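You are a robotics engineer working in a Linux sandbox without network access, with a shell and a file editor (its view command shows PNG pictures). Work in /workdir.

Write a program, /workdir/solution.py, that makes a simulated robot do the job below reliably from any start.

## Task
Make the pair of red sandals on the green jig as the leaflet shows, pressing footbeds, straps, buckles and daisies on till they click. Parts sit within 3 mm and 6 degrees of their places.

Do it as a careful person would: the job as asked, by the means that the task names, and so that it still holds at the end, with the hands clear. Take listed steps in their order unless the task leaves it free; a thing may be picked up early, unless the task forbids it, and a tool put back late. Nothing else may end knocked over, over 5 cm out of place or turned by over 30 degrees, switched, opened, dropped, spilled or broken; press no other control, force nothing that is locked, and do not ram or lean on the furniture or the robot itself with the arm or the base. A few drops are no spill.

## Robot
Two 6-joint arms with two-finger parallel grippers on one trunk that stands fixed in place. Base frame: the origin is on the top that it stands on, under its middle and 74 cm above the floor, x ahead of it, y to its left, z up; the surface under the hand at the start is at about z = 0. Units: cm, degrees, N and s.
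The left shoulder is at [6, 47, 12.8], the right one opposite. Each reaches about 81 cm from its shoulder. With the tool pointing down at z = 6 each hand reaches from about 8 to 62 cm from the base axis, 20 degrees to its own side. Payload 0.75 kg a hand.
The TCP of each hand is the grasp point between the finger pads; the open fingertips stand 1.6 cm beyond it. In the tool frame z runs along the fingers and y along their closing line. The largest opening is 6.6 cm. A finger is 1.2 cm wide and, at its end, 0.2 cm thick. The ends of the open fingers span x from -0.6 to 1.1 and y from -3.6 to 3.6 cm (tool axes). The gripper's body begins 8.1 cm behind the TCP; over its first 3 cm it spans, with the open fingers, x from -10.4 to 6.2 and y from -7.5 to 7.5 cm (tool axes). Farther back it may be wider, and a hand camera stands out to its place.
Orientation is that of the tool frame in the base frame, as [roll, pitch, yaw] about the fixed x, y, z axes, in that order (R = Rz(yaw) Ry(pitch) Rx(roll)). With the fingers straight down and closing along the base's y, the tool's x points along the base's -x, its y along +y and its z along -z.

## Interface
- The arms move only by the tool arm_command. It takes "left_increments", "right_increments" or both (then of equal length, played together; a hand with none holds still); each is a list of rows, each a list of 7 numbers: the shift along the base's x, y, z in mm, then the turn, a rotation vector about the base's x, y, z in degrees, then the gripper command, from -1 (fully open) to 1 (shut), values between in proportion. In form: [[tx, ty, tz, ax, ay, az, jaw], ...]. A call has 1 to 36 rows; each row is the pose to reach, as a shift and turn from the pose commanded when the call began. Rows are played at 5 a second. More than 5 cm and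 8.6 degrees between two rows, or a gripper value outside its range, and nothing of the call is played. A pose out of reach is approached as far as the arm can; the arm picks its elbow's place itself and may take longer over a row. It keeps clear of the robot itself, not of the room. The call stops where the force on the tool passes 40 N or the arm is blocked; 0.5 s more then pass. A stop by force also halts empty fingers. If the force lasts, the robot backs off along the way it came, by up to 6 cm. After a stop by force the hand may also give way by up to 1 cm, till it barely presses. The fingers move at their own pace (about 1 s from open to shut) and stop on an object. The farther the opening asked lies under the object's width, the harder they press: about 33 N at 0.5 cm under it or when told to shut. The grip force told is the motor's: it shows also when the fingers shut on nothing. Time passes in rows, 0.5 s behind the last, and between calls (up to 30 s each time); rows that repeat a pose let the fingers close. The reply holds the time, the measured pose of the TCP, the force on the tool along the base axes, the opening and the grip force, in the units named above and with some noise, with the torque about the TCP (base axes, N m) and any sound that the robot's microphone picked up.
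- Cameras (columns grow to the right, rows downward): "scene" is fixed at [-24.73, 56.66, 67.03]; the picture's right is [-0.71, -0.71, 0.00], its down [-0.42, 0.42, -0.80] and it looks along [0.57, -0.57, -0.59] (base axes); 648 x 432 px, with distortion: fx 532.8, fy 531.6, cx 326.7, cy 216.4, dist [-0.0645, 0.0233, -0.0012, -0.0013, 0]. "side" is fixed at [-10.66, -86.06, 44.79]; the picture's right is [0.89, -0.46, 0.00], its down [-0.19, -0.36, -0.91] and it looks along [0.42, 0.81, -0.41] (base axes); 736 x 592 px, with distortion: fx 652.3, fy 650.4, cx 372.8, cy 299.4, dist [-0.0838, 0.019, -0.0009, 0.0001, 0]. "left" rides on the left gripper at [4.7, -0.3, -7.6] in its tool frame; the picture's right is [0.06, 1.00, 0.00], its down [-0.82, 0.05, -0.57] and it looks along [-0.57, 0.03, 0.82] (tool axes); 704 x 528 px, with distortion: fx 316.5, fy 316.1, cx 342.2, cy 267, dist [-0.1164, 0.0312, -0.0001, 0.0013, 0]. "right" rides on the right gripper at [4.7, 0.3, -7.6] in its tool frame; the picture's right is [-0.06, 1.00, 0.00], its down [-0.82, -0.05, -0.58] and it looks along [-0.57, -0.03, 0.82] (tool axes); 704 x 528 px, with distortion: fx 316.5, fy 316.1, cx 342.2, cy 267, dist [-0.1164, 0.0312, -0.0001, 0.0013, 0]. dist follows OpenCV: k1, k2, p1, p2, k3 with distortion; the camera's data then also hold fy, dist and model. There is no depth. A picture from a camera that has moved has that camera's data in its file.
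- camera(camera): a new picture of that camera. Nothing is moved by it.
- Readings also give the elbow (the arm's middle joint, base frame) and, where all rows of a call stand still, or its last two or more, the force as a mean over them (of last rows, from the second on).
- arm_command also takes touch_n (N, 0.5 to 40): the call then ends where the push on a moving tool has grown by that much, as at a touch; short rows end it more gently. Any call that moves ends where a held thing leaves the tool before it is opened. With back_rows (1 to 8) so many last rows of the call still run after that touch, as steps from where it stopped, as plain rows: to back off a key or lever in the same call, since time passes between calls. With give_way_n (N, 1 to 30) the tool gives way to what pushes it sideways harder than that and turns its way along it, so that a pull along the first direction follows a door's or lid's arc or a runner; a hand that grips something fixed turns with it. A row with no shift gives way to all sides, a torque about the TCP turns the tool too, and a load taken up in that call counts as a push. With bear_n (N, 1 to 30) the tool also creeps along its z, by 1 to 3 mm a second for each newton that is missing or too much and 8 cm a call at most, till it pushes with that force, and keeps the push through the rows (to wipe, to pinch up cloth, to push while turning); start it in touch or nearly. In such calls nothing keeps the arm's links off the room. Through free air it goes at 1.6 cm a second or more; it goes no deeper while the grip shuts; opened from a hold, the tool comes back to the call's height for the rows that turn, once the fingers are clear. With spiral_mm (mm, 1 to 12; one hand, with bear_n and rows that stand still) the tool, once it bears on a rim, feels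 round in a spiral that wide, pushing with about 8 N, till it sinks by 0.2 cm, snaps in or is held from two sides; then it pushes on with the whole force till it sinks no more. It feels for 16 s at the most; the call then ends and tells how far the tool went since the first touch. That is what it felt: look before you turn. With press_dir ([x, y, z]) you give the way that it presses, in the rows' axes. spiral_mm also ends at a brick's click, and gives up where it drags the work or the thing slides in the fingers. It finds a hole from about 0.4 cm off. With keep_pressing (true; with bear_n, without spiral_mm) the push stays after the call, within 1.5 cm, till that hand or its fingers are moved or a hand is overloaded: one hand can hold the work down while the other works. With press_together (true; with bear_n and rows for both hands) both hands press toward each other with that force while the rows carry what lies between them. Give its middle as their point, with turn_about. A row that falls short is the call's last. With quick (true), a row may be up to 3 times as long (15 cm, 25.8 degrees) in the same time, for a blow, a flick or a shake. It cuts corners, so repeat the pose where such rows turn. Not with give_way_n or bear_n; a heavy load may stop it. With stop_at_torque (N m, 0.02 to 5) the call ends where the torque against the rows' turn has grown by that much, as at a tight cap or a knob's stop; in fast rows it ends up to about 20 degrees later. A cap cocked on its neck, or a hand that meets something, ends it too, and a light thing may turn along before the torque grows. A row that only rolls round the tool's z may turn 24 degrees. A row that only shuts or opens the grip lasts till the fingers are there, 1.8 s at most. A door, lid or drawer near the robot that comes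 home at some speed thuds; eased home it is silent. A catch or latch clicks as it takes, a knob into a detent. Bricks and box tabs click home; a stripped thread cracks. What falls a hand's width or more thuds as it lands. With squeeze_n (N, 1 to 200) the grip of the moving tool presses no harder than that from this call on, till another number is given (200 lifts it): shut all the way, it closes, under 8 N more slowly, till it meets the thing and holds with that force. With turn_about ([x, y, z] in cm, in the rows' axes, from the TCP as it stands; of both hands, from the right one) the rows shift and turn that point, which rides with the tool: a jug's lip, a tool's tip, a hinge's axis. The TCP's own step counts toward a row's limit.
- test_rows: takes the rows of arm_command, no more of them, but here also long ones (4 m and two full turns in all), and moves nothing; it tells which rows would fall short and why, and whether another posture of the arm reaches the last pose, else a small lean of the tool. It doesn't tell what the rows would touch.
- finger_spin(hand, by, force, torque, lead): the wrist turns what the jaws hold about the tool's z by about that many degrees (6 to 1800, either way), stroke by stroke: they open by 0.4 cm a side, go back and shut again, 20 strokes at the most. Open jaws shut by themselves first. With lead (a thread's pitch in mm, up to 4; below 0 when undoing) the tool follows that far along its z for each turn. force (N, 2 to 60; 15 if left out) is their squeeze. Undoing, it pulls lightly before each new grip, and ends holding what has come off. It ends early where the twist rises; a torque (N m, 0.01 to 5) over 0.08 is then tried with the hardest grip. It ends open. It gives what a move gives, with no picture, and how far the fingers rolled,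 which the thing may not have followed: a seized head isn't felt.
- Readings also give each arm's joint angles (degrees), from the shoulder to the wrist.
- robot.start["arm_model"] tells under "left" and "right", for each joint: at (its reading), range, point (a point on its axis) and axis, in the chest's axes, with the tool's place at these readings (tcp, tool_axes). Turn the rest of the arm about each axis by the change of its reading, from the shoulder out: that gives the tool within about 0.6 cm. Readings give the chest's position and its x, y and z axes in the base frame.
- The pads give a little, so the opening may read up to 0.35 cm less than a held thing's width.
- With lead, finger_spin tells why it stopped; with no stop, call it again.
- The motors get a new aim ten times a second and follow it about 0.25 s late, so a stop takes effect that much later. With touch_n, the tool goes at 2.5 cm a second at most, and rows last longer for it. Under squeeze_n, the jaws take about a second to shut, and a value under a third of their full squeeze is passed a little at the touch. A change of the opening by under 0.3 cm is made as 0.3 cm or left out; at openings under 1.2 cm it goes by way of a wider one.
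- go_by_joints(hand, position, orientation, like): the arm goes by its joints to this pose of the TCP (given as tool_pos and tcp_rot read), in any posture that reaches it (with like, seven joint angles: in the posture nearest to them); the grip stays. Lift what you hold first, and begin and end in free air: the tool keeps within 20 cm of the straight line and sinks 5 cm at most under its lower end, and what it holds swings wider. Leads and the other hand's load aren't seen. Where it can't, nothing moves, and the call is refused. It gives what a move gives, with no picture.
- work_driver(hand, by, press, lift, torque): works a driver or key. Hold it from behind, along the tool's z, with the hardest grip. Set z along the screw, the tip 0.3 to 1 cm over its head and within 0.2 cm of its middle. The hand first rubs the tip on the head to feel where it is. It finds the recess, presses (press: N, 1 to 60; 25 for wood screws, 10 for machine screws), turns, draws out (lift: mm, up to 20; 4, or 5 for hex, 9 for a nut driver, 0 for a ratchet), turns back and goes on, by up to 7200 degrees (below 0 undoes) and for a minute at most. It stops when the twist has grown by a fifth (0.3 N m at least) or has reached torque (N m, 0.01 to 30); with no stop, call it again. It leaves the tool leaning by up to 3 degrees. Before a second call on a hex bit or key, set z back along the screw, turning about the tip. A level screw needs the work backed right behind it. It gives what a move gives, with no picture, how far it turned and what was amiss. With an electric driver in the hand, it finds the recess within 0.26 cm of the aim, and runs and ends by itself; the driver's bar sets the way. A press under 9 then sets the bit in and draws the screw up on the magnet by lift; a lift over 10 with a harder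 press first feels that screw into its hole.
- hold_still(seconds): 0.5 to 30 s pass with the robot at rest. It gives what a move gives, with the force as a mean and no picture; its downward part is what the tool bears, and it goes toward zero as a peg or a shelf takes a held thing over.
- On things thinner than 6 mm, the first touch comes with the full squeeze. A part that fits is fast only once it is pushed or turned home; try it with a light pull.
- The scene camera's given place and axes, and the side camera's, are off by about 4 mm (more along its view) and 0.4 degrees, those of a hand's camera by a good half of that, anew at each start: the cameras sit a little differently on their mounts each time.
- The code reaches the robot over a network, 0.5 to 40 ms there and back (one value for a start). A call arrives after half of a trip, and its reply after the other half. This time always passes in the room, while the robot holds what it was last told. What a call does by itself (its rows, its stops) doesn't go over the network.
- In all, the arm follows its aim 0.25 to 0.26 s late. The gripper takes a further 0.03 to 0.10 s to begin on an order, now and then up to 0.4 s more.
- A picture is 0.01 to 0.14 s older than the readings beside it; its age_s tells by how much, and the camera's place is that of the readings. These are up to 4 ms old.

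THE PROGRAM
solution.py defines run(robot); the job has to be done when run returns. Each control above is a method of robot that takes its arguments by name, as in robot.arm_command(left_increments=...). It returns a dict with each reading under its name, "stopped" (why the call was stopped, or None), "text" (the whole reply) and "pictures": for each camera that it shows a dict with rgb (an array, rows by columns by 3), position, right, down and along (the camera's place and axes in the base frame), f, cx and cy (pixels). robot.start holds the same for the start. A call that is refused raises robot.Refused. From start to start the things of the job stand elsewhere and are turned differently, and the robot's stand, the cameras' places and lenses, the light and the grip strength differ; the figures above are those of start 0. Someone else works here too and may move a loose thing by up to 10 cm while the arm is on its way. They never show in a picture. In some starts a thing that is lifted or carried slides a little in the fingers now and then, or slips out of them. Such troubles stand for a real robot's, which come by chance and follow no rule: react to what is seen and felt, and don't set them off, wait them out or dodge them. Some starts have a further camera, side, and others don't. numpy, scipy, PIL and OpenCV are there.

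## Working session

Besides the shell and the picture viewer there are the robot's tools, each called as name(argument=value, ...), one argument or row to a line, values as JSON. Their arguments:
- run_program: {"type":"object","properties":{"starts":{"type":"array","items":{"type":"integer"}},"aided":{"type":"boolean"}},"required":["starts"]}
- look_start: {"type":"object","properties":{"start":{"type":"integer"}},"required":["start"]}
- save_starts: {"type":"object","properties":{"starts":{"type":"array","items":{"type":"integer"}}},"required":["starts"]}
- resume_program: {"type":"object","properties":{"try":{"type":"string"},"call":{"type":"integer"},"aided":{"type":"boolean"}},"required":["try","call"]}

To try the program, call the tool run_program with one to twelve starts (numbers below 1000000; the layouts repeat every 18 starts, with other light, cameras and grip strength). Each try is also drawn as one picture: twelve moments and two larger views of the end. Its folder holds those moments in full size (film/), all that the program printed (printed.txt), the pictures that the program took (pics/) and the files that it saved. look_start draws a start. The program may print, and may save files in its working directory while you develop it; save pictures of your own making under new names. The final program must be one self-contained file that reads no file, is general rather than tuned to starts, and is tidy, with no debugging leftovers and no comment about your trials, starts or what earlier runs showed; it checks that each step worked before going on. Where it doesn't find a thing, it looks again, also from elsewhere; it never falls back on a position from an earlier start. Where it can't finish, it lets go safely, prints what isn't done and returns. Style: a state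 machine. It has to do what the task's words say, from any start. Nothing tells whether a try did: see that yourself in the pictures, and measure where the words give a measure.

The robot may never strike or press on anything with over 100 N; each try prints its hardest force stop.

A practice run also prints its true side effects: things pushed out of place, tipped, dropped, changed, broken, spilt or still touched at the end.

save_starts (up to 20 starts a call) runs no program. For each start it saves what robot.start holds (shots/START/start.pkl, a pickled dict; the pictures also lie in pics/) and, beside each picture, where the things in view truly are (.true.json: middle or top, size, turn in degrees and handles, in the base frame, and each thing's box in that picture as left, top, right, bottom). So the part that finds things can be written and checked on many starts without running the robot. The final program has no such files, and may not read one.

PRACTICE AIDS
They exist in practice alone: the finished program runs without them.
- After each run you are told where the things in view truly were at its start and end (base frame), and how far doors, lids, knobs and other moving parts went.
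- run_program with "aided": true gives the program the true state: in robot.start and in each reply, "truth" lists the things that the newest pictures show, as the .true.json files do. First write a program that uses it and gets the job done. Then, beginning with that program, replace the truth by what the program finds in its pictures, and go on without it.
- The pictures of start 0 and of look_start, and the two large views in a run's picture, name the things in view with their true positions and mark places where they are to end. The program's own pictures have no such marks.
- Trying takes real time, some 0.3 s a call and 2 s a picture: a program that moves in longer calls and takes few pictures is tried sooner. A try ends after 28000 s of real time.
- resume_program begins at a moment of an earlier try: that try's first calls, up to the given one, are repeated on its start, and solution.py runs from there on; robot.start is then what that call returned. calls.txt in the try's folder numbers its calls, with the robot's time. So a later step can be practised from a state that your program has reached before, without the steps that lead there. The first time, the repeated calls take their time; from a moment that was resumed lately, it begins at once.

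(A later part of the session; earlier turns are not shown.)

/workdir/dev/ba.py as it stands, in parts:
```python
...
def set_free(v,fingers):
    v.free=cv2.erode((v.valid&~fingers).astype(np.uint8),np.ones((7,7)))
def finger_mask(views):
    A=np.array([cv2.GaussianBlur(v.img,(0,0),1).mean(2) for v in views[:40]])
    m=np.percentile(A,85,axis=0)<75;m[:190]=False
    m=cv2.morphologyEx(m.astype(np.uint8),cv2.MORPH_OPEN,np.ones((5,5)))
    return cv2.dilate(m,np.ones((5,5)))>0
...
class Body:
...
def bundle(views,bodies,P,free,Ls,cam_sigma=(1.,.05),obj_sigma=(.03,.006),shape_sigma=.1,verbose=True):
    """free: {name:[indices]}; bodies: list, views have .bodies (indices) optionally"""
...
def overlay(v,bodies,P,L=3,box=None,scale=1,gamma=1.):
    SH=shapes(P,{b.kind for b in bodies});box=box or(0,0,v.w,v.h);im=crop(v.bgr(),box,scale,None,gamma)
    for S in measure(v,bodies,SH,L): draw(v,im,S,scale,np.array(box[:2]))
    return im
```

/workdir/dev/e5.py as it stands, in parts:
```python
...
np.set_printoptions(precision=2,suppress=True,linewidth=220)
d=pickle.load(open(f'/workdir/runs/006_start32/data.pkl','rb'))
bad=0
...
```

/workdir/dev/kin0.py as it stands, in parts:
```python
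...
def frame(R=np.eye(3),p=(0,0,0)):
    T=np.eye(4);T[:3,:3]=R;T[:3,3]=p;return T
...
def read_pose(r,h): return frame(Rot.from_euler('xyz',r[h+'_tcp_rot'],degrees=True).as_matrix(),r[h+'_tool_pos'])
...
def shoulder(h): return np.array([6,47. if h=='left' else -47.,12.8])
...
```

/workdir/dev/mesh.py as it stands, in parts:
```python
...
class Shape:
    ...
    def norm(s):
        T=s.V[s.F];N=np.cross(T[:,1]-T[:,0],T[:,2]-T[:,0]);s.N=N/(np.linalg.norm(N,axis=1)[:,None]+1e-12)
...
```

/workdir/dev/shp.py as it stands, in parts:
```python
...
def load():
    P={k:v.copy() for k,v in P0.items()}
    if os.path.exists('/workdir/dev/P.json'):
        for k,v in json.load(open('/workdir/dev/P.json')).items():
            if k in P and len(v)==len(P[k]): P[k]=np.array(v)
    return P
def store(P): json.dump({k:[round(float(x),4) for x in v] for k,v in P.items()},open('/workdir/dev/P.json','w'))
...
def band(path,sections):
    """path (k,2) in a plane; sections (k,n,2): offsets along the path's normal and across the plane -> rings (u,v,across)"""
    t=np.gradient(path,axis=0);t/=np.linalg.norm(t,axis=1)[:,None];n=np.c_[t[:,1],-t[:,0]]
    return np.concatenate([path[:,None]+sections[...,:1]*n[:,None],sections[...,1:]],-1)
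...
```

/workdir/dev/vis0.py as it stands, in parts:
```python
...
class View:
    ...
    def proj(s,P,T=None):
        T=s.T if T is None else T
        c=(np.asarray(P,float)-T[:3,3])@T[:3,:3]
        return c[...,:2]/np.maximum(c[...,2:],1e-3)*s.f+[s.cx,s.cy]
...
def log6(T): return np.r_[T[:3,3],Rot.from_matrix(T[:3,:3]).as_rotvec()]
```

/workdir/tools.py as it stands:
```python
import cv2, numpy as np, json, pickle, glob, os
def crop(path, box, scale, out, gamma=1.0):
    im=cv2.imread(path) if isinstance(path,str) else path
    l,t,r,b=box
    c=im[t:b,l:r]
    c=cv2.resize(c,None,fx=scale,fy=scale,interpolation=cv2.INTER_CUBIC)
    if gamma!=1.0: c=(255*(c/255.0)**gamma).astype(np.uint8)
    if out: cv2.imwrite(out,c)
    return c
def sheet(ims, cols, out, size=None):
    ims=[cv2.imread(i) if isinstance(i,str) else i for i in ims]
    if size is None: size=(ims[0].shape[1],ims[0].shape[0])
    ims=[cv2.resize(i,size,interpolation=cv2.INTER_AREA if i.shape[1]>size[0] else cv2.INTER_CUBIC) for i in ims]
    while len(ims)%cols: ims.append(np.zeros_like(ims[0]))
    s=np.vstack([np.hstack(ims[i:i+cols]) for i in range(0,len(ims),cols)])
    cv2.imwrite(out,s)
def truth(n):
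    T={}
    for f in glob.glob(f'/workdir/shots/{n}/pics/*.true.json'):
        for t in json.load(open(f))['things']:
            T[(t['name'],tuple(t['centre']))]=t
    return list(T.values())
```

View /workdir/tmp/a.png

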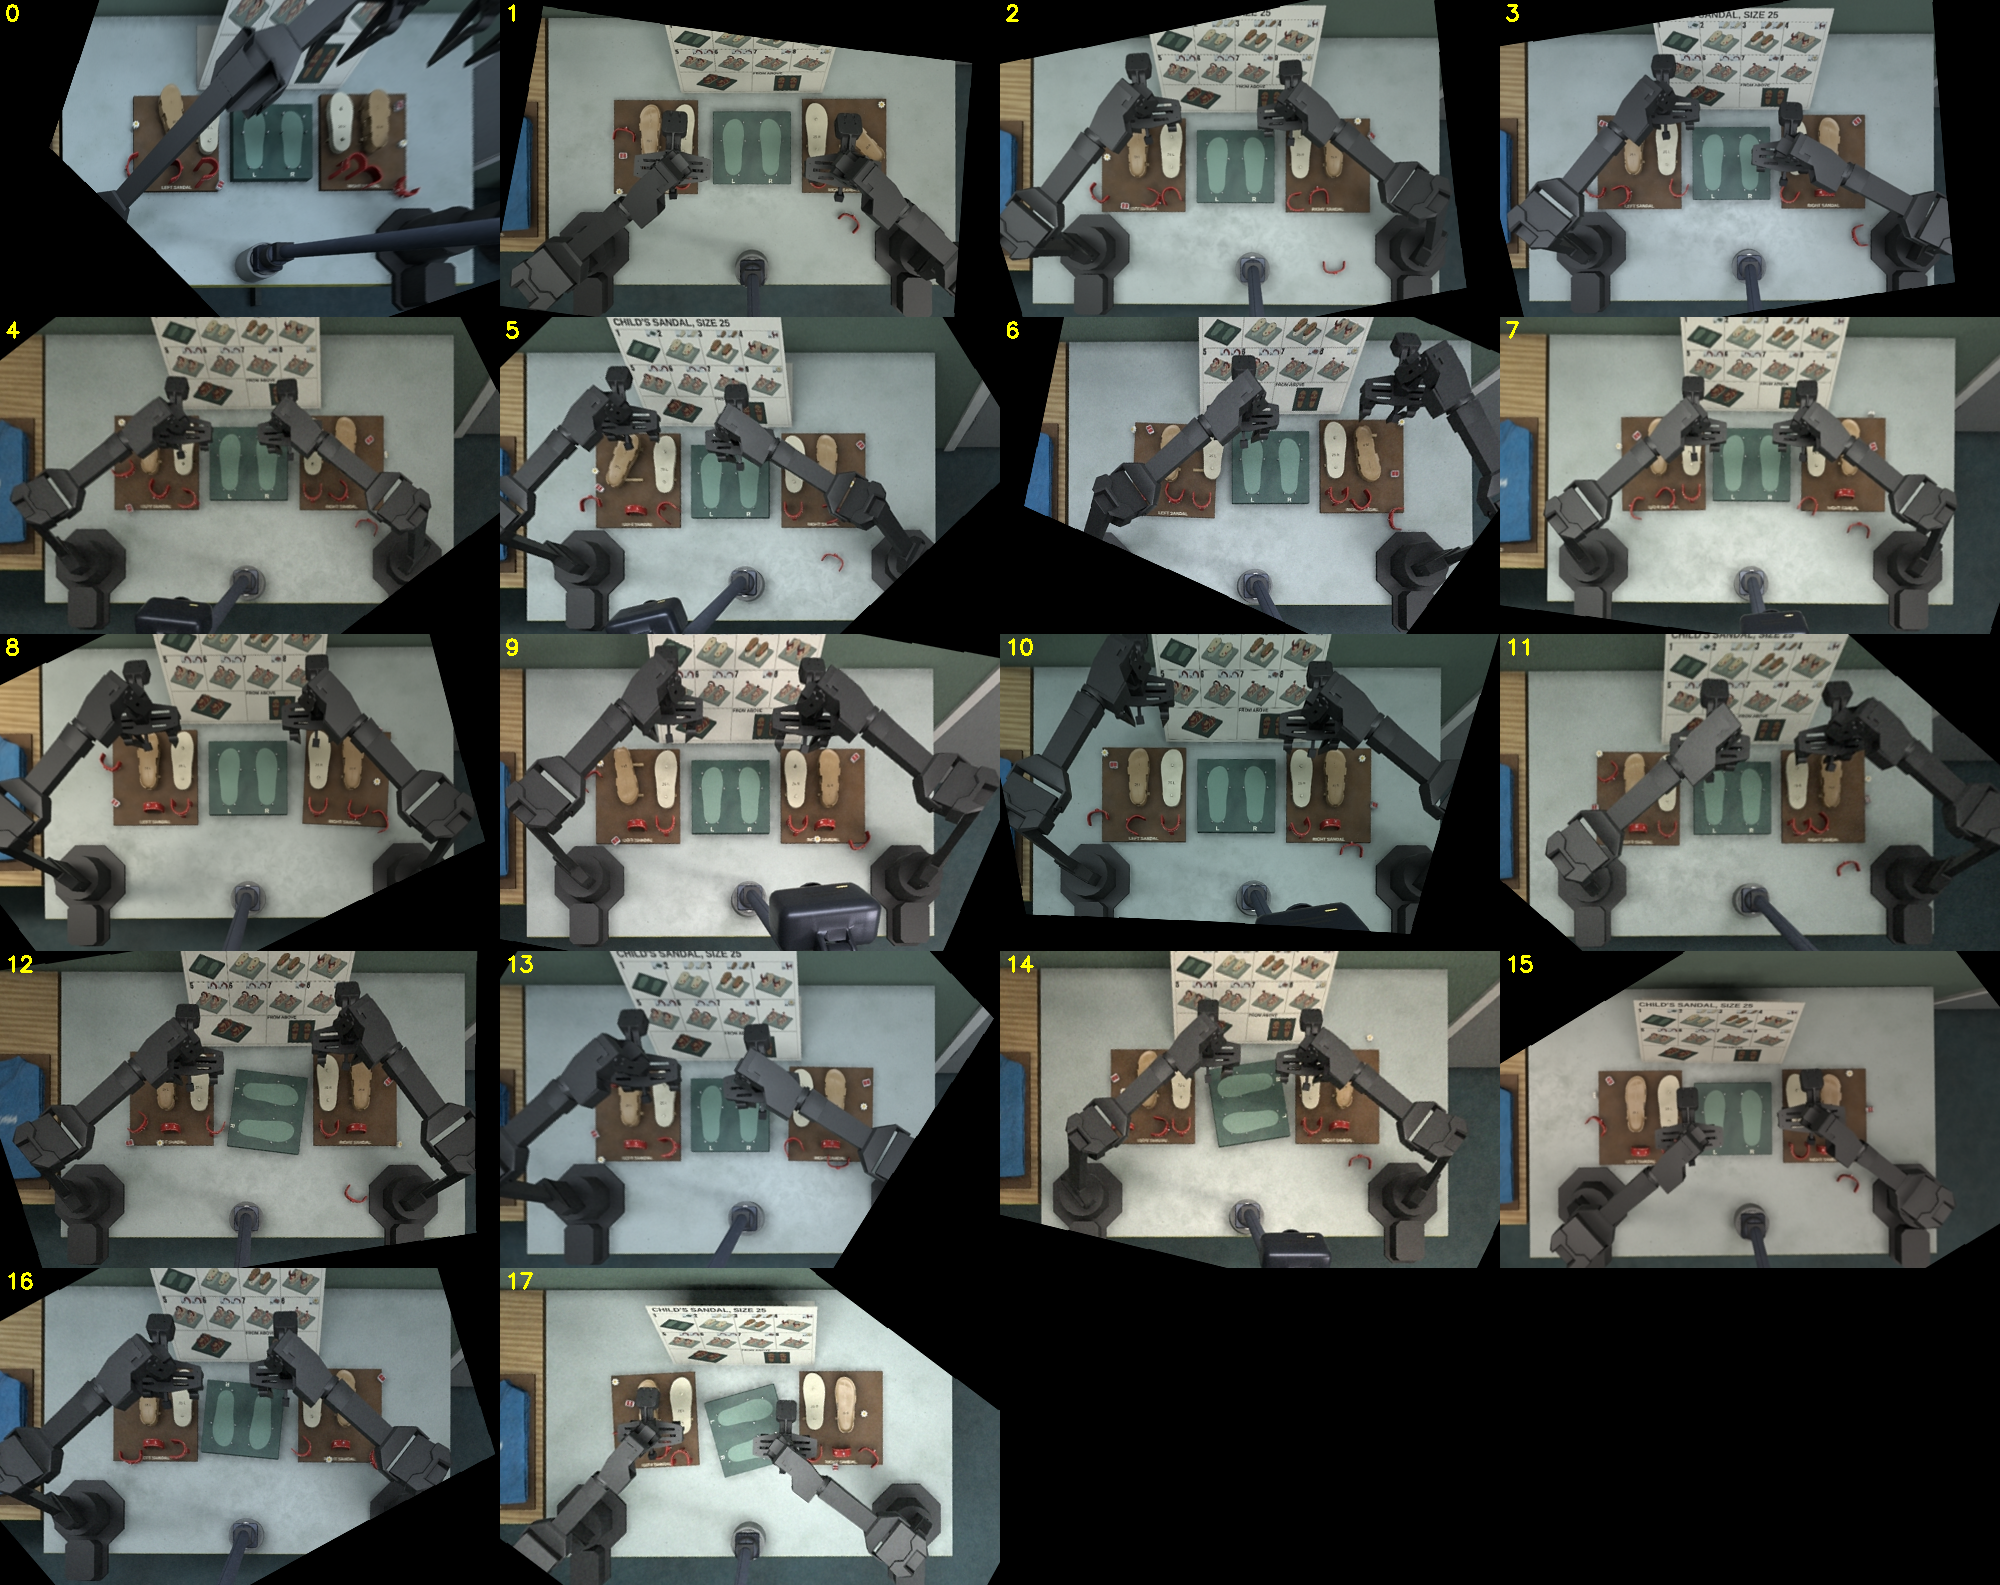

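```bash
mkdir -p /workdir/src; cd /workdir
cat > src/a_geometry.py <<'EOF'
"""Makes the pair of sandals on the jig, in the order of the leaflet.

The hand cameras are calibrated on the fingers, the jig and the boards; every
part is found by fitting its mesh to the edges in the pictures.  A state machine
then looks, plans, picks, carries, seats and checks one part after the other.
Units are cm, degrees and N; poses are 4 x 4 matrices.
"""
import copy
import itertools
from dataclasses import dataclass, field

import cv2
import numpy as np
from scipy import ndimage
from scipy.interpolate import CubicSpline
from scipy.spatial.transform import Rotation


# ---------------------------------------------------------------- geometry

def turn(axis, degrees):
    """Rotation matrices about the x, y or z axis (0, 1, 2)."""
    angle = np.radians(degrees)
    out = np.zeros(np.shape(angle) + (3, 3))
    i, j = (axis + 1) % 3, (axis + 2) % 3
    out[..., axis, axis] = 1
    out[..., i, i] = out[..., j, j] = np.cos(angle)
    out[..., j, i] = np.sin(angle)
    out[..., i, j] = -np.sin(angle)
    return out


def pose(rotation=np.eye(3), at=(0, 0, 0)):
    shape = np.broadcast_shapes(np.shape(rotation)[:-2], np.shape(at)[:-1])
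    out = np.zeros(shape + (4, 4))
    out[..., :3, :3], out[..., :3, 3], out[..., 3, 3] = rotation, at, 1
    return out


def shift(x=0., y=0., z=0.):
    return pose(at=(x, y, z))


def level_pose(x, y, z, yaw):
    return pose(turn(2, yaw), np.stack(np.broadcast_arrays(x, y, z), -1))


def invert(frame):
    back = np.swapaxes(frame[..., :3, :3], -1, -2)
    return pose(back, -(back @ frame[..., :3, 3:])[..., 0])


def apply(frame, points):
    """Points (n, 3) carried by one pose or by a stack of poses."""
    return points @ np.swapaxes(frame[..., :3, :3], -1, -2) + frame[..., None, :3, 3]


def from_twist(twist):
    """Pose from a shift and a rotation vector in radians."""
    twist = np.asarray(twist, float)
    return pose(Rotation.from_rotvec(twist[..., 3:]).as_matrix(), twist[..., :3])


def to_twist(frame):
    return np.concatenate([frame[..., :3, 3], Rotation.from_matrix(frame[..., :3, :3]).as_rotvec()], -1)


def apart(a, b):
    """Distance and angle between two poses."""
    twist = to_twist(invert(a) @ b)
    return np.linalg.norm(twist[..., :3], axis=-1), np.degrees(np.linalg.norm(twist[..., 3:], axis=-1))


def between(a, b, shares):
    """Poses on the straight way from a to b."""
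    return a @ from_twist(np.multiply.outer(shares, to_twist(invert(a) @ b)))


def yaw_of(frame):
    return np.degrees(np.arctan2(frame[..., 1, 0], frame[..., 0, 0]))


def tilt_of(frame):
    return np.degrees(np.arccos(np.clip(frame[..., 2, 2], -1, 1)))


def unit(vectors):
    return vectors / (np.linalg.norm(vectors, axis=-1, keepdims=True) + 1e-12)


def ramp(x, zero, one):
    return np.clip((x - zero) / (one - zero), 0, 1)


def spread(shift_cm, turn_degrees):
    """Standard deviations of a twist; either part may be given by axis."""
    return np.r_[np.broadcast_to(shift_cm, 3), np.radians(np.broadcast_to(turn_degrees, 3))]


def down(yaw=0., pitch=0.):
    """Tool rotation with the fingers down, leaning by pitch away from the camera."""
    return turn(2, yaw) @ turn(1, -np.asarray(pitch, float)) @ np.diag([-1., 1., -1.])
EOF
cat > src/d_kinematics.py <<'EOF'
# ---------------------------------------------------------------- kinematics

UPPER_ARM, FOREARM, WRIST_TO_TCP = np.array([5.955, 0, 30]), 30., 20.
JOINT_LOW = np.array([-170, -95, 27, -150, 14, -171])
JOINT_HIGH = np.array([170, 67, 165, 150, 123, 171])
STIFFNESS = np.radians([43, 265, 227, 10, 37, 10.4]) * 100  # N cm per degree


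def chain(joints):
    """Tool pose from the shoulder, with a point on each joint's axis and that axis."""
    joints = np.asarray(joints, float)
    rotation, place = np.eye(3), np.zeros(joints.shape[:-1] + (3,))
    links = {1: UPPER_ARM, 2: np.array([0, 0, FOREARM]), 5: np.array([0, 0, WRIST_TO_TCP])}
    points, axes = [], []
    for k, axis in enumerate((2, 1, 1, 2, 1, 2)):
        rotation = rotation @ turn(axis, joints[..., k])
        points.append(place)
        axes.append(rotation[..., axis])
        if k in links:
            place = place + rotation @ links[k]
    return pose(rotation, place), np.stack(points, -2), np.stack(axes, -2)


def solve_chain(tool):
    """Elbow-up joint angles for tool poses given from the shoulder; NaN out of reach."""
    wrist = tool[..., :3, 3] - WRIST_TO_TCP * tool[..., :3, 2]
    upper, crook = np.linalg.norm(UPPER_ARM), np.arctan2(UPPER_ARM[0], UPPER_ARM[2])
    cosine = ((wrist ** 2).sum(-1) - upper ** 2 - FOREARM ** 2) / (2 * upper * FOREARM)
    bend = np.arccos(np.where(np.abs(cosine) <= 1, cosine, np.nan))
    waist = np.arctan2(wrist[..., 1], wrist[..., 0])
    lean = (np.arctan2(np.hypot(wrist[..., 0], wrist[..., 1]), wrist[..., 2])
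            - np.arctan2(FOREARM * np.sin(bend), upper + FOREARM * np.cos(bend)))
    forearm = turn(2, np.degrees(waist)) @ turn(1, np.degrees(lean + bend))
    rest = np.swapaxes(forearm, -1, -2) @ tool[..., :3, :3]
    return np.degrees(np.stack([
        waist, lean - crook, bend + crook, np.arctan2(rest[..., 1, 2], rest[..., 0, 2]),
        np.arccos(np.clip(rest[..., 2, 2], -1, 1)), np.arctan2(rest[..., 2, 1], -rest[..., 2, 0])], -1))


def within_limits(joints, margin=0.):
    return ((joints > JOINT_LOW + margin) & (joints < JOINT_HIGH - margin)).all(-1)


def sag_and_friction(joints):
    """How far each joint hangs under its aim, and half the width of its dead band."""
    tool, points, axes = chain(joints)
    levers = np.stack([points[2] - points[1], points[3] - points[2], 20 * tool[:3, 2], 20 * tool[:3, 0]])
    moments = axes @ np.cross(levers, [0, 0, -1 / 30]).T
    weights = np.array([[0, 0, 0, 0], [.7, .6, 0, 0], [0, .44, .23, -.16],
                        [0, 0, .8, 0], [0, 0, .3, 0], [0, 0, 0, 0]])
    sag = (moments * weights).sum(1)
    return sag, np.array([.145, .152 + .649 * abs(sag[1]), .39, .2, .23, .16])


class Linkage:
    """Maps an arm's joint readings to the true poses of its camera and fingers."""

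    PRIOR = np.r_[np.radians([1.5, 1.5, 1.5, 3, 3, 3]), spread(.8, 1.), spread(.12, .25)]

    def __init__(self, shoulder, mount):
        self.shoulder = pose(at=shoulder)
        self.mount = mount
        self.errors = np.zeros(18)  # joint offsets, twist of the base, twist of the hand

    def ends(self):
        """What comes before the first joint and after the last one."""
        return (self.shoulder @ from_twist(self.errors[6:12]),
                self.mount @ from_twist(self.errors[12:]) @ invert(self.mount))

    def tool(self, joints):
        base, hand = self.ends()
        return base @ chain(joints + np.degrees(self.errors[:6]))[0] @ hand

    def camera(self, joints):
        return self.tool(joints) @ self.mount

    def joints(self, tool):
        base, hand = self.ends()
        return solve_chain(invert(base) @ tool @ invert(hand)) - np.degrees(self.errors[:6])

    def slopes(self, joints):
        """Twist of the camera, in its own axes, for each of the errors: (n, 6, 18)."""
        base, _ = self.ends()
        _, points, axes = chain(joints + np.degrees(self.errors[:6]))
        camera = self.camera(joints)
        count = len(camera)
        points = np.concatenate([apply(base, points), np.tile(base[:3, 3], (count, 6, 1))], 1)
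        axes = np.concatenate([axes @ base[:3, :3].T, np.tile(np.eye(6, 3, -3), (count, 1, 1))], 1)
        shifts = np.cross(axes, camera[:, None, :3, 3] - points)
        shifts[:, 6:9] = np.eye(3)
        rows = np.concatenate([shifts @ camera[:, :3, :3], axes @ camera[:, :3, :3]], 2)
        return np.swapaxes(np.concatenate([rows, np.tile(np.eye(6), (count, 1, 1))], 1), 1, 2)


class Calibration:
    """Finds the errors of both arms and the places of the flat landmarks together."""

    FLEX = spread(.04, .07)

    def __init__(self):
        self.sightings = []

    def add(self, view, body, seen_at, information):
        """The picture shows the body at seen_at (camera axes), as sure as information says."""
        flexed = information - information @ np.linalg.solve(information + np.diag(self.FLEX ** -2), information)
        self.sightings.append((view.linkage, body, view.joints, seen_at, flexed))

    def forget(self, body):
        """The body was moved: its sightings so far go to a stand-in."""
        stand_in = copy.copy(body)
        self.sightings = [(s[0], stand_in if s[1] is body else s[1], *s[2:]) for s in self.sightings]

    def solve(self, rounds=3):
        linkages = list(dict.fromkeys(s[0] for s in self.sightings))
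        bodies = list(dict.fromkeys(s[1] for s in self.sightings))
        first = 18 * len(linkages)
        for _ in range(rounds if self.sightings else 0):
            weights = np.r_[np.tile(Linkage.PRIOR ** -2, len(linkages)), np.tile([.1, .1, 10], len(bodies))]
            normal = np.diag(weights)
            pull = -weights * np.r_[np.concatenate([k.errors for k in linkages]), np.zeros(3 * len(bodies))]
            for (i, linkage), (j, body) in itertools.product(enumerate(linkages), enumerate(bodies)):
                group = [s[2:] for s in self.sightings if s[0] is linkage and s[1] is body]
                if not group:
                    continue
                joints, seen_at, information = map(np.array, zip(*group))
                camera = linkage.camera(joints)
                miss = to_twist(invert(camera) @ body.pose @ invert(seen_at))
                to_camera = np.swapaxes(camera[:, :3, :3], 1, 2)
                of_body = np.zeros((len(group), 6, 3))
                of_body[:, :3, :2] = to_camera[:, :, :2]
                of_body[:, :3, 2:] = to_camera @ np.cross([0, 0, 1], camera[:, :3, 3] - body.pose[:3, 3])[..., None]
                of_body[:, 3:, 2] = to_camera[:, :, 2]
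                slopes = np.concatenate([linkage.slopes(joints), -of_body], 2)
                surprise = np.einsum('ni,nij,nj->n', miss, information, miss)
                information = information / (1 + surprise / max(25, 3 * np.median(surprise)))[:, None, None]
                columns = np.r_[18 * i + np.arange(18), first + 3 * j + np.arange(3)]
                normal[np.ix_(columns, columns)] += np.einsum('nik,nij,njl->kl', slopes, information, slopes,
                                                              optimize=True)
                pull[columns] += np.einsum('nik,nij,nj->k', slopes, information, miss, optimize=True)
            step = np.linalg.solve(normal, pull)
            for i, linkage in enumerate(linkages):
                linkage.errors = linkage.errors + step[18 * i:18 * i + 18]
            for body, (dx, dy, dyaw) in zip(bodies, step[first:].reshape(-1, 3)):
                body.pose = shift(dx, dy) @ body.pose @ pose(turn(2, np.degrees(dyaw)))
EOF
cat > build.py <<'EOF'
import glob,sys
def text(extra=(),upto=None):
    files=sorted(glob.glob('/workdir/src/*.py'))
    return '\n\n\n'.join(open(f).read().strip('\n') for f in files+list(extra))+'\n'
if __name__=='__main__':
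    open('/workdir/dev/sol.py','w').write(text())
    open('/workdir/solution.py','w').write(text(sys.argv[1:]))
EOF
python build.py; cd dev; cat > k1.py <<'EOF'
import sol as S, numpy as np, kin0
q=np.array([-50,10,80,12,70,-40.]);T=S.chain(q)[0];print(S.solve_chain(T));print(kin0.fk('left',q*[-1,1,1,-1,1,-1])-S.pose(at=[6,47,12.8])@T)
L=S.Linkage([6,47,12.8],S.from_twist([4.6,-.3,-7.4,-.49,-.46,1.46]));L.errors=np.random.randn(18)*.02
print(L.joints(L.tool(q)));J=L.slopes(q[None])[0];C=L.camera(q);N=[]
for k in range(18):
    L.errors[k]+=1e-5;N.append(S.to_twist(S.invert(C)@L.camera(q))/1e-5);L.errors[k]-=1e-5
print(np.abs(np.array(N).T-J).max(0).round(2),S.sag_and_friction(q))
EOF
python k1.py
```

```text
[-50.  10.  80.  12.  70. -40.]
[[ 1.11022302e-16 -2.77555756e-17 -2.22044605e-16 -7.10542736e-15]
 [ 1.11022302e-16 -3.33066907e-16 -2.77555756e-17 -3.55271368e-15]
 [ 5.55111512e-17  6.93889390e-18  1.11022302e-16  3.55271368e-15]
 [ 0.00000000e+00  0.00000000e+00  0.00000000e+00  0.00000000e+00]]
[-50.  10.  80.  12.  70. -40.]
[0.   0.   0.   0.   0.   0.   0.   0.   0.   0.24 0.26 0.04 0.02 0.02
 0.02 0.01 0.01 0.01] (array([ 0.        ,  0.85839276,  0.5692267 , -0.10419898,  0.06690924,
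        0.        ]), array([0.145    , 0.7090969, 0.39     , 0.2      , 0.23     , 0.16     ]))
```

```bash
cd /workdir/dev; cat > j3.py <<'EOF'
from ba import *
import sol as S
np.set_printoptions(precision=3,suppress=True,linewidth=200)
for t in sorted(truth(32),key=lambda t:t['centre'][1]): print({k:t[k] for k in t if k in('name','centre','yaw','tilt','size')})
d=pickle.load(open('/workdir/runs/006_start32/data.pkl','rb'));P=load()
V=[View(p['pic']) for p in d['pics']]
for h in('left','right'):
    W=[(v,p) for v,p in zip(V,d['pics']) if p['cam']==h];fm=finger_mask([v for v,_ in W][::-1])
    M=inv(read_pose(d['start'],h))@View(d['start']['pictures'][h]).T0;lk=S.Linkage(shoulder(h),M);lk.PRIOR=None
    for v,p in W: set_free(v,fm);v.linkage=lk;v.hand=h;v.joints=S.solve_chain(inv(lk.shoulder)@v.T0@inv(M))
S.Linkage.PRIOR[12:15]=.25
B=[Body('jig',frame(Rz(9),[33.8,-.8,0]),dof=()),Body('board',frame(Rz(-90),[36,27.5,0]),dof=()),Body('board',frame(Rz(-90),[36,-27.5,0]),dof=()),Body('outsole',frame(Rz(-90),[40.2,19,1.5]),dof=()),Body('outsole',frame(Rz(-90),[40.2,-19,1.5]),True,dof=())]
class LM: pass
def calibrate(idx,Ls,B=B):
    bundle([V[i] for i in idx],B,P,{},Ls,cam_sigma=(1.,.05) if Ls[0]>12 else (.3,.01),verbose=False)
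    C=S.Calibration();lm=LM();lm.pose=np.eye(4)
    for i in idx:
        v=V[i];H=v.H-np.diag(np.repeat((1.,.05) if Ls[0]>12 else (.3,.01),3)**-2.);C.add(v,lm,inv(v.T),H)
    for k in range(4): C.solve(1);lm.pose=np.eye(4) if 0 else lm.pose
    for v in V:
        if v.hand==V[idx[0]].hand: v.T=inv(lm.pose)@v.linkage.camera(v.joints);v.prior=v.T.copy()
    print(V[idx[0]].linkage.errors*np.r_[[57.3]*6,[1]*3,[57.3]*3,[1]*3,[57.3]*3],log6(lm.pose))
if __name__=='__main__':
    for idx in(range(33,54),range(72,87)):
        for Ls in((28,20,12,6),(20,12,6),(10,6,3)): calibrate(list(idx),Ls)
    pickle.dump([v.T for v in V],open('/workdir/tmp/T006.pkl','wb'))
    sheet([overlay(V[i],B,P,6) for i in(1,20,34,50,56,73,81,84)],4,'/workdir/tmp/a.png',(500,375))
EOF
python j3.py
```

```text
{'name': 'daisy button', 'centre': [53.6, -37.1, 0.5], 'size': [2.0, 2.0, 0.9], 'yaw': 168.0, 'tilt': 0}
{'name': 'buckle', 'centre': [44.7, -34.5, 1.2], 'size': [2.4, 1.9, 0.8], 'yaw': 167.0, 'tilt': 0}
{'name': 'right toe strap', 'centre': [16.8, -34.3, 0.8], 'size': [6.4, 1.6, 4.3], 'yaw': 82.0, 'tilt': 90}
{'name': 'right child footbed', 'centre': [40.2, -28.7, 2.4], 'size': [6.2, 16.5, 1.7], 'yaw': -90.0, 'tilt': 0}
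{'name': 'right instep strap', 'centre': [26.5, -27.5, 3.4], 'size': [5.4, 2.2, 5.3], 'yaw': -90.0, 'tilt': 0}
{'name': 'right child outsole', 'centre': [40.2, -19.0, 2.3], 'size': [6.4, 16.7, 1.5], 'yaw': -90.0, 'tilt': 0}
{'name': 'heel strap', 'centre': [26.2, -19.0, 3.1], 'size': [5.1, 4.4, 4.6], 'yaw': -90.0, 'tilt': 0}
{'name': 'sandal jig', 'centre': [33.8, -0.8, 1.3], 'size': [23.0, 21.5, 2.5], 'yaw': 9.0, 'tilt': 0}
{'name': 'left child outsole', 'centre': [40.2, 19.0, 2.3], 'size': [6.4, 16.7, 1.5], 'yaw': -90.0, 'tilt': 0}
{'name': 'heel strap', 'centre': [26.2, 19.0, 3.1], 'size': [5.1, 4.4, 4.6], 'yaw': -90.0, 'tilt': 0}
{'name': 'left instep strap', 'centre': [26.4, 25.1, 1.9], 'size': [5.4, 2.2, 5.3], 'yaw': -9.0, 'tilt': 90}
{'name': 'left sandal board', 'centre': [36.0, 27.5, 0.8], 'size': [25.0, 28.0, 1.5], 'yaw': -90.0, 'tilt': 0}
{'name': 'left child footbed', 'centre': [40.2, 28.7, 2.4], 'size': [6.2, 16.5, 1.7], 'yaw': -90.0, 'tilt': 0}
{'name': 'daisy button', 'centre': [37.2, 36.1, 1.3], 'size': [2.0, 2.0, 0.9], 'yaw': 160.0, 'tilt': 0}
{'name': 'left toe strap', 'centre': [26.5, 36.3, 2.9], 'size': [6.4, 1.6, 4.3], 'yaw': -90.0, 'tilt': 0}
{'name': 'buckle', 'centre': [41.2, 38.7, 1.2], 'size': [2.4, 1.9, 0.8], 'yaw': 123.0, 'tilt': 0}
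[ 0.006 -0.121 -0.722 -3.347  1.78   1.444  0.001 -0.002 -0.377 -0.335  0.206  0.002  0.051  0.035 -0.198 -0.028  0.084  0.066] [-1.204 -0.387  0.     0.     0.    -0.02 ]
[ 0.003 -0.298 -0.37  -3.405  1.575  1.343  0.001 -0.    -0.06  -0.251  0.213  0.001  0.097 -0.101 -0.025 -0.008  0.074  0.053] [-1.253 -0.324  0.     0.     0.    -0.019]
[ 0.002 -0.303 -0.237 -3.416  1.455  1.273  0.001 -0.     0.026 -0.277  0.189  0.001  0.117 -0.128  0.018 -0.01   0.058  0.04 ] [-1.25  -0.336  0.     0.     0.    -0.018]
[ 0.001  0.314 -0.051 -1.209  0.026  1.028 -0.    -0.     0.01  -0.075 -0.162  0.     0.075 -0.201  0.137 -0.039  0.142  0.101] [ 0.371 -0.006  0.     0.     0.    -0.007]
[ 0.001  0.302 -0.049 -1.209  0.031  1.035 -0.    -0.     0.009 -0.083 -0.156  0.     0.077 -0.202  0.137 -0.042  0.141  0.1  ] [ 0.37  -0.006  0.     0.     0.    -0.007]
[ 0.001  0.362 -0.077 -1.191  0.066  1.034 -0.    -0.    -0.016 -0.044 -0.21   0.     0.078 -0.206  0.133 -0.054  0.139  0.098] [ 0.365  0.006  0.     0.     0.    -0.007]
```

View /workdir/tmp/a.png

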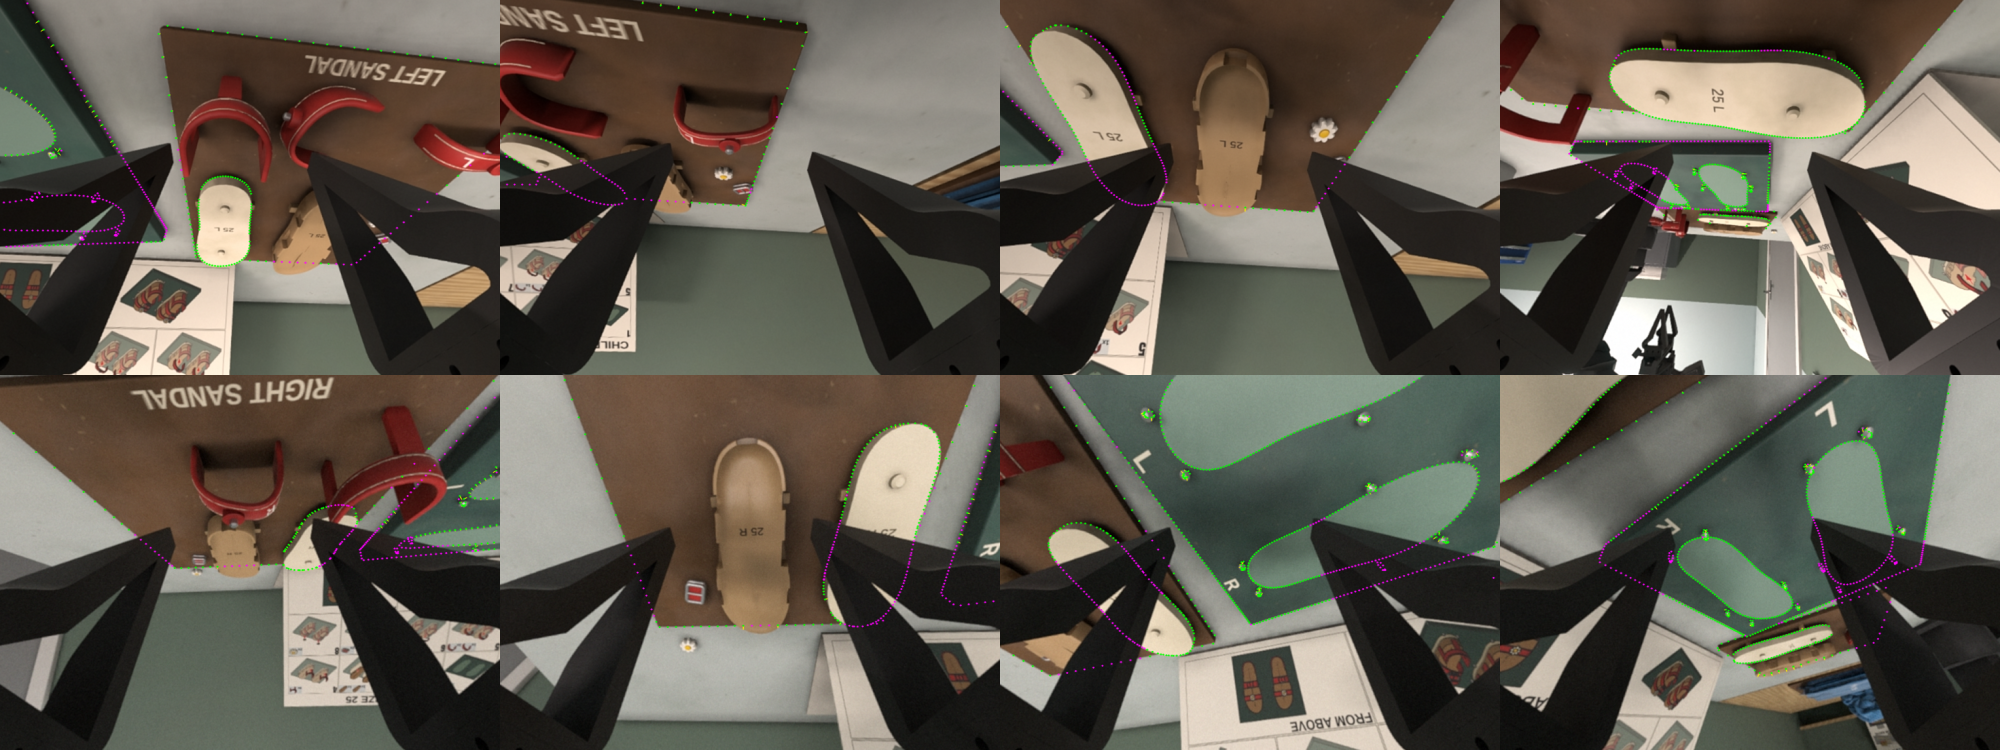

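```bash
cd /workdir/dev; cat > j4.py <<'EOF'
import io,contextlib
with contextlib.redirect_stdout(io.StringIO()): from j3 import *
for v,T in zip(V,pickle.load(open('/workdir/tmp/T006.pkl','rb'))): v.T=T;v.prior=T.copy()
def at(c,yaw,tilt,h): return frame(Rz(yaw)@Rx(tilt),c)@frame(p=[0,0,-h/2])
al=range(6);pl=(0,1,5)
N=[Body('heel',frame(Rz(-90),[26.2,19,.8]),dof=pl),Body('toe',frame(Rz(-90),[26.5,36.3,.8]),dof=pl),Body('instep',frame(Rz(-90),[26.5,-27.5,.8]),True,dof=pl),Body('heel',frame(Rz(-90),[26.2,-19,.8]),dof=pl),
 Body('daisy',frame(Rz(160),[37.2,36.1,.8]),dof=pl),Body('buckle',frame(Rz(123),[41.2,38.7,.8]),dof=pl),Body('footbed',frame(Rz(-90),[40.2,28.7,1.5]),dof=pl),Body('footbed',frame(Rz(-90),[40.2,-28.7,1.5]),True,dof=pl),Body('instep',at([26.4,25.1,1.9],-9,90,5.3),dof=al)]
A=B+N
for b in B: b.dof=pl
N[-1].sigma=(.2,.05)
W=V[:63]+V[72:]
if __name__=='__main__':
    bundle(W,A,P,{},(10,6),cam_sigma=(.1,.003))
    fr=dict(heel=range(16),instep=range(18),toe=range(18),buckle=range(5),daisy=range(5),fb=range(9),notch=range(14))
    bundle(W,A,P,fr,(8,6,5,4,3,3,2),cam_sigma=(.1,.003),shape_sigma=.25)
    for k in fr: print(k,P[k])
    for b in A: print(b.kind,log6(inv(b.T0)@b.T))
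    store(P);pickle.dump(([v.T for v in V],[b.T for b in A]),open('/workdir/tmp/T006b.pkl','wb'))
EOF
time python j4.py; cat > j5.py <<'EOF'
from j4 import *
import sys
a,b=pickle.load(open('/workdir/tmp/T006b.pkl','rb'))
for v,T in zip(V,a): v.T=T
for x,T in zip(A,b): x.T=T
def show(i,k,half=None,size=420,L=3):
    v=V[i];sh=MAKE[N[k].kind](P);uv=v.proj(apply(N[k].T,sh.V));c=(uv.min(0)+uv.max(0))/2;half=int(half or np.ptp(uv,axis=0).max()/2+10);x,y=max(int(c[0])-half,0),max(int(c[1])-half,0)
    return cv2.resize(overlay(v,A,P,L,(x,y,x+2*half,y+2*half),size/2/half,.7),(size,size))
if __name__=='__main__':
    L=[tuple(map(int,s.split(','))) for s in sys.argv[1:]];sheet([show(*x) for x in L],5,'/workdir/tmp/a.png')
EOF
python j5.py 0,0 2,0 5,0 7,0 9,8 55,2 56,2 59,2 20,1 23,1
```

```text
10 {'jig': (8027, 0.77, -0.07), 'board': (2793, 0.8, -0.51), 'outsole': (6022, 0.54, 0.04), 'heel': (5143, 1.39, -0.25), 'toe': (1782, 1.48, -0.71), 'daisy': (1052, 1.34, -0.14), 'buckle': (649, 1.59, -1.0), 'footbed': (6637, 2.24, 1.88), 'instep': (4032, 1.58, -0.38)}
6 {'jig': (7897, 0.54, -0.11), 'board': (2779, 0.42, -0.32), 'outsole': (5938, 0.29, 0.08), 'heel': (5032, 0.95, -0.35), 'toe': (1683, 0.86, -0.26), 'daisy': (1017, 0.9, 0.15), 'buckle': (636, 0.96, -0.75), 'footbed': (6025, 1.55, 1.21), 'instep': (3822, 1.19, -0.18)}
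8 {'jig': (7941, 0.52, -0.12), 'board': (2773, 0.34, -0.24), 'outsole': (5971, 0.26, 0.08), 'heel': (5076, 0.91, -0.3), 'toe': (1733, 0.9, -0.29), 'daisy': (1038, 0.91, 0.13), 'buckle': (642, 0.94, -0.72), 'footbed': (6472, 1.85, 1.31), 'instep': (3957, 1.21, -0.18)}
6 {'jig': (7855, 0.52, -0.12), 'board': (2726, 0.33, -0.23), 'outsole': (5927, 0.24, 0.08), 'heel': (6337, 0.41, -0.0), 'toe': (2342, 0.93, -0.03), 'daisy': (1024, 0.72, -0.16), 'buckle': (627, 0.74, -0.11), 'footbed': (6845, 0.26, 0.02), 'instep': (5634, 1.11, 0.02)}
5 {'jig': (7820, 0.49, -0.11), 'board': (2722, 0.32, -0.2), 'outsole': (5926, 0.24, 0.09), 'heel': (6622, 0.41, -0.01), 'toe': (2322, 0.82, -0.03), 'daisy': (1004, 0.7, -0.09), 'buckle': (623, 0.72, -0.14), 'footbed': (6851, 0.25, 0.01), 'instep': (5704, 1.06, 0.01)}
4 {'jig': (7747, 0.48, -0.09), 'board': (2717, 0.31, -0.19), 'outsole': (8604, 0.26, 0.11), 'heel': (6732, 0.42, -0.03), 'toe': (2259, 0.73, -0.01), 'daisy': (971, 0.63, -0.11), 'buckle': (614, 0.68, -0.16), 'footbed': (12991, 0.47, 0.02), 'instep': (5485, 1.0, 0.02)}
3 {'jig': (7609, 0.46, -0.07), 'board': (2717, 0.29, -0.17), 'outsole': (8547, 0.24, 0.11), 'heel': (6833, 0.42, -0.02), 'toe': (2176, 0.67, -0.01), 'daisy': (950, 0.6, -0.1), 'buckle': (607, 0.67, -0.13), 'footbed': (12819, 0.37, -0.0), 'instep': (5176, 0.88, 0.06)}
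3 {'jig': (7615, 0.45, -0.06), 'board': (2717, 0.27, -0.15), 'outsole': (8532, 0.23, 0.11), 'heel': (6824, 0.41, -0.03), 'toe': (2211, 0.62, -0.01), 'daisy': (957, 0.59, -0.12), 'buckle': (607, 0.67, -0.15), 'footbed': (13537, 0.35, -0.01), 'instep': (5146, 0.87, 0.04)}
2 {'jig': (7410, 0.43, -0.06), 'board': (2701, 0.27, -0.15), 'outsole': (8462, 0.22, 0.11), 'heel': (6681, 0.39, -0.02), 'toe': (2033, 0.55, 0.01), 'daisy': (936, 0.58, -0.11), 'buckle': (577, 0.62, -0.09), 'footbed': (12211, 0.24, -0.01), 'instep': (4702, 0.75, 0.07)}
heel [ 2.397  1.047  2.265 -0.22   1.6   -1.354  0.83  -1.851 -2.029  0.19   2.951  0.253  0.595  0.605  0.118  0.216]
instep [ 2.544  0.726  2.433  2.147  1.803  3.868  0.794  4.169  4.406  0.218  0.297  0.25   0.038  0.197 -0.333  0.626  4.845  0.211]
toe [ 3.031  1.069  2.947  1.968  2.57   2.55   1.337  3.127  3.488  0.173  0.214  0.288  0.021  0.129 -0.297  0.641  3.83   0.202]
buckle [1.243 0.936 0.429 0.891 0.232]
daisy [1.024 0.706 0.748 0.408 1.034]
fb [0.05  0.03  1.751 1.774 1.761 1.754 1.759 1.742 0.03 ]
notch [ 0.65  -7.972 -5.155 -3.878  2.156 -2.242 -1.634  0.632  2.231 -2.439  2.79   4.465  2.845 -2.77 ]
jig [ 0.01  -0.088  0.     0.     0.    -0.001]
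board [-0.075 -0.01  -0.     0.     0.     0.   ]
board [ 0.071 -0.002 -0.     0.    -0.     0.   ]
outsole [-0.     0.02   0.     0.     0.    -0.001]
outsole [ 0.017  0.016 -0.     0.    -0.     0.   ]
heel [-0.047 -0.031  0.     0.     0.    -0.001]
toe [-0.074 -0.041 -0.     0.     0.     0.001]
instep [ 0.07 -0.04 -0.    0.   -0.   -0.  ]
heel [ 0.069 -0.029  0.     0.    -0.     0.001]
daisy [ 0.037 -0.087  0.     0.    -0.     0.001]
buckle [ 0.088 -0.079  0.     0.     0.    -0.   ]
footbed [-0.029  0.013  0.    -0.     0.     0.   ]
footbed [ 0.053  0.013 -0.     0.    -0.     0.001]
instep [ 0.004 -0.015  0.029 -0.001 -0.002  0.001]
real	0m25.603s
user	0m45.422s
sys	0m1.335s
```

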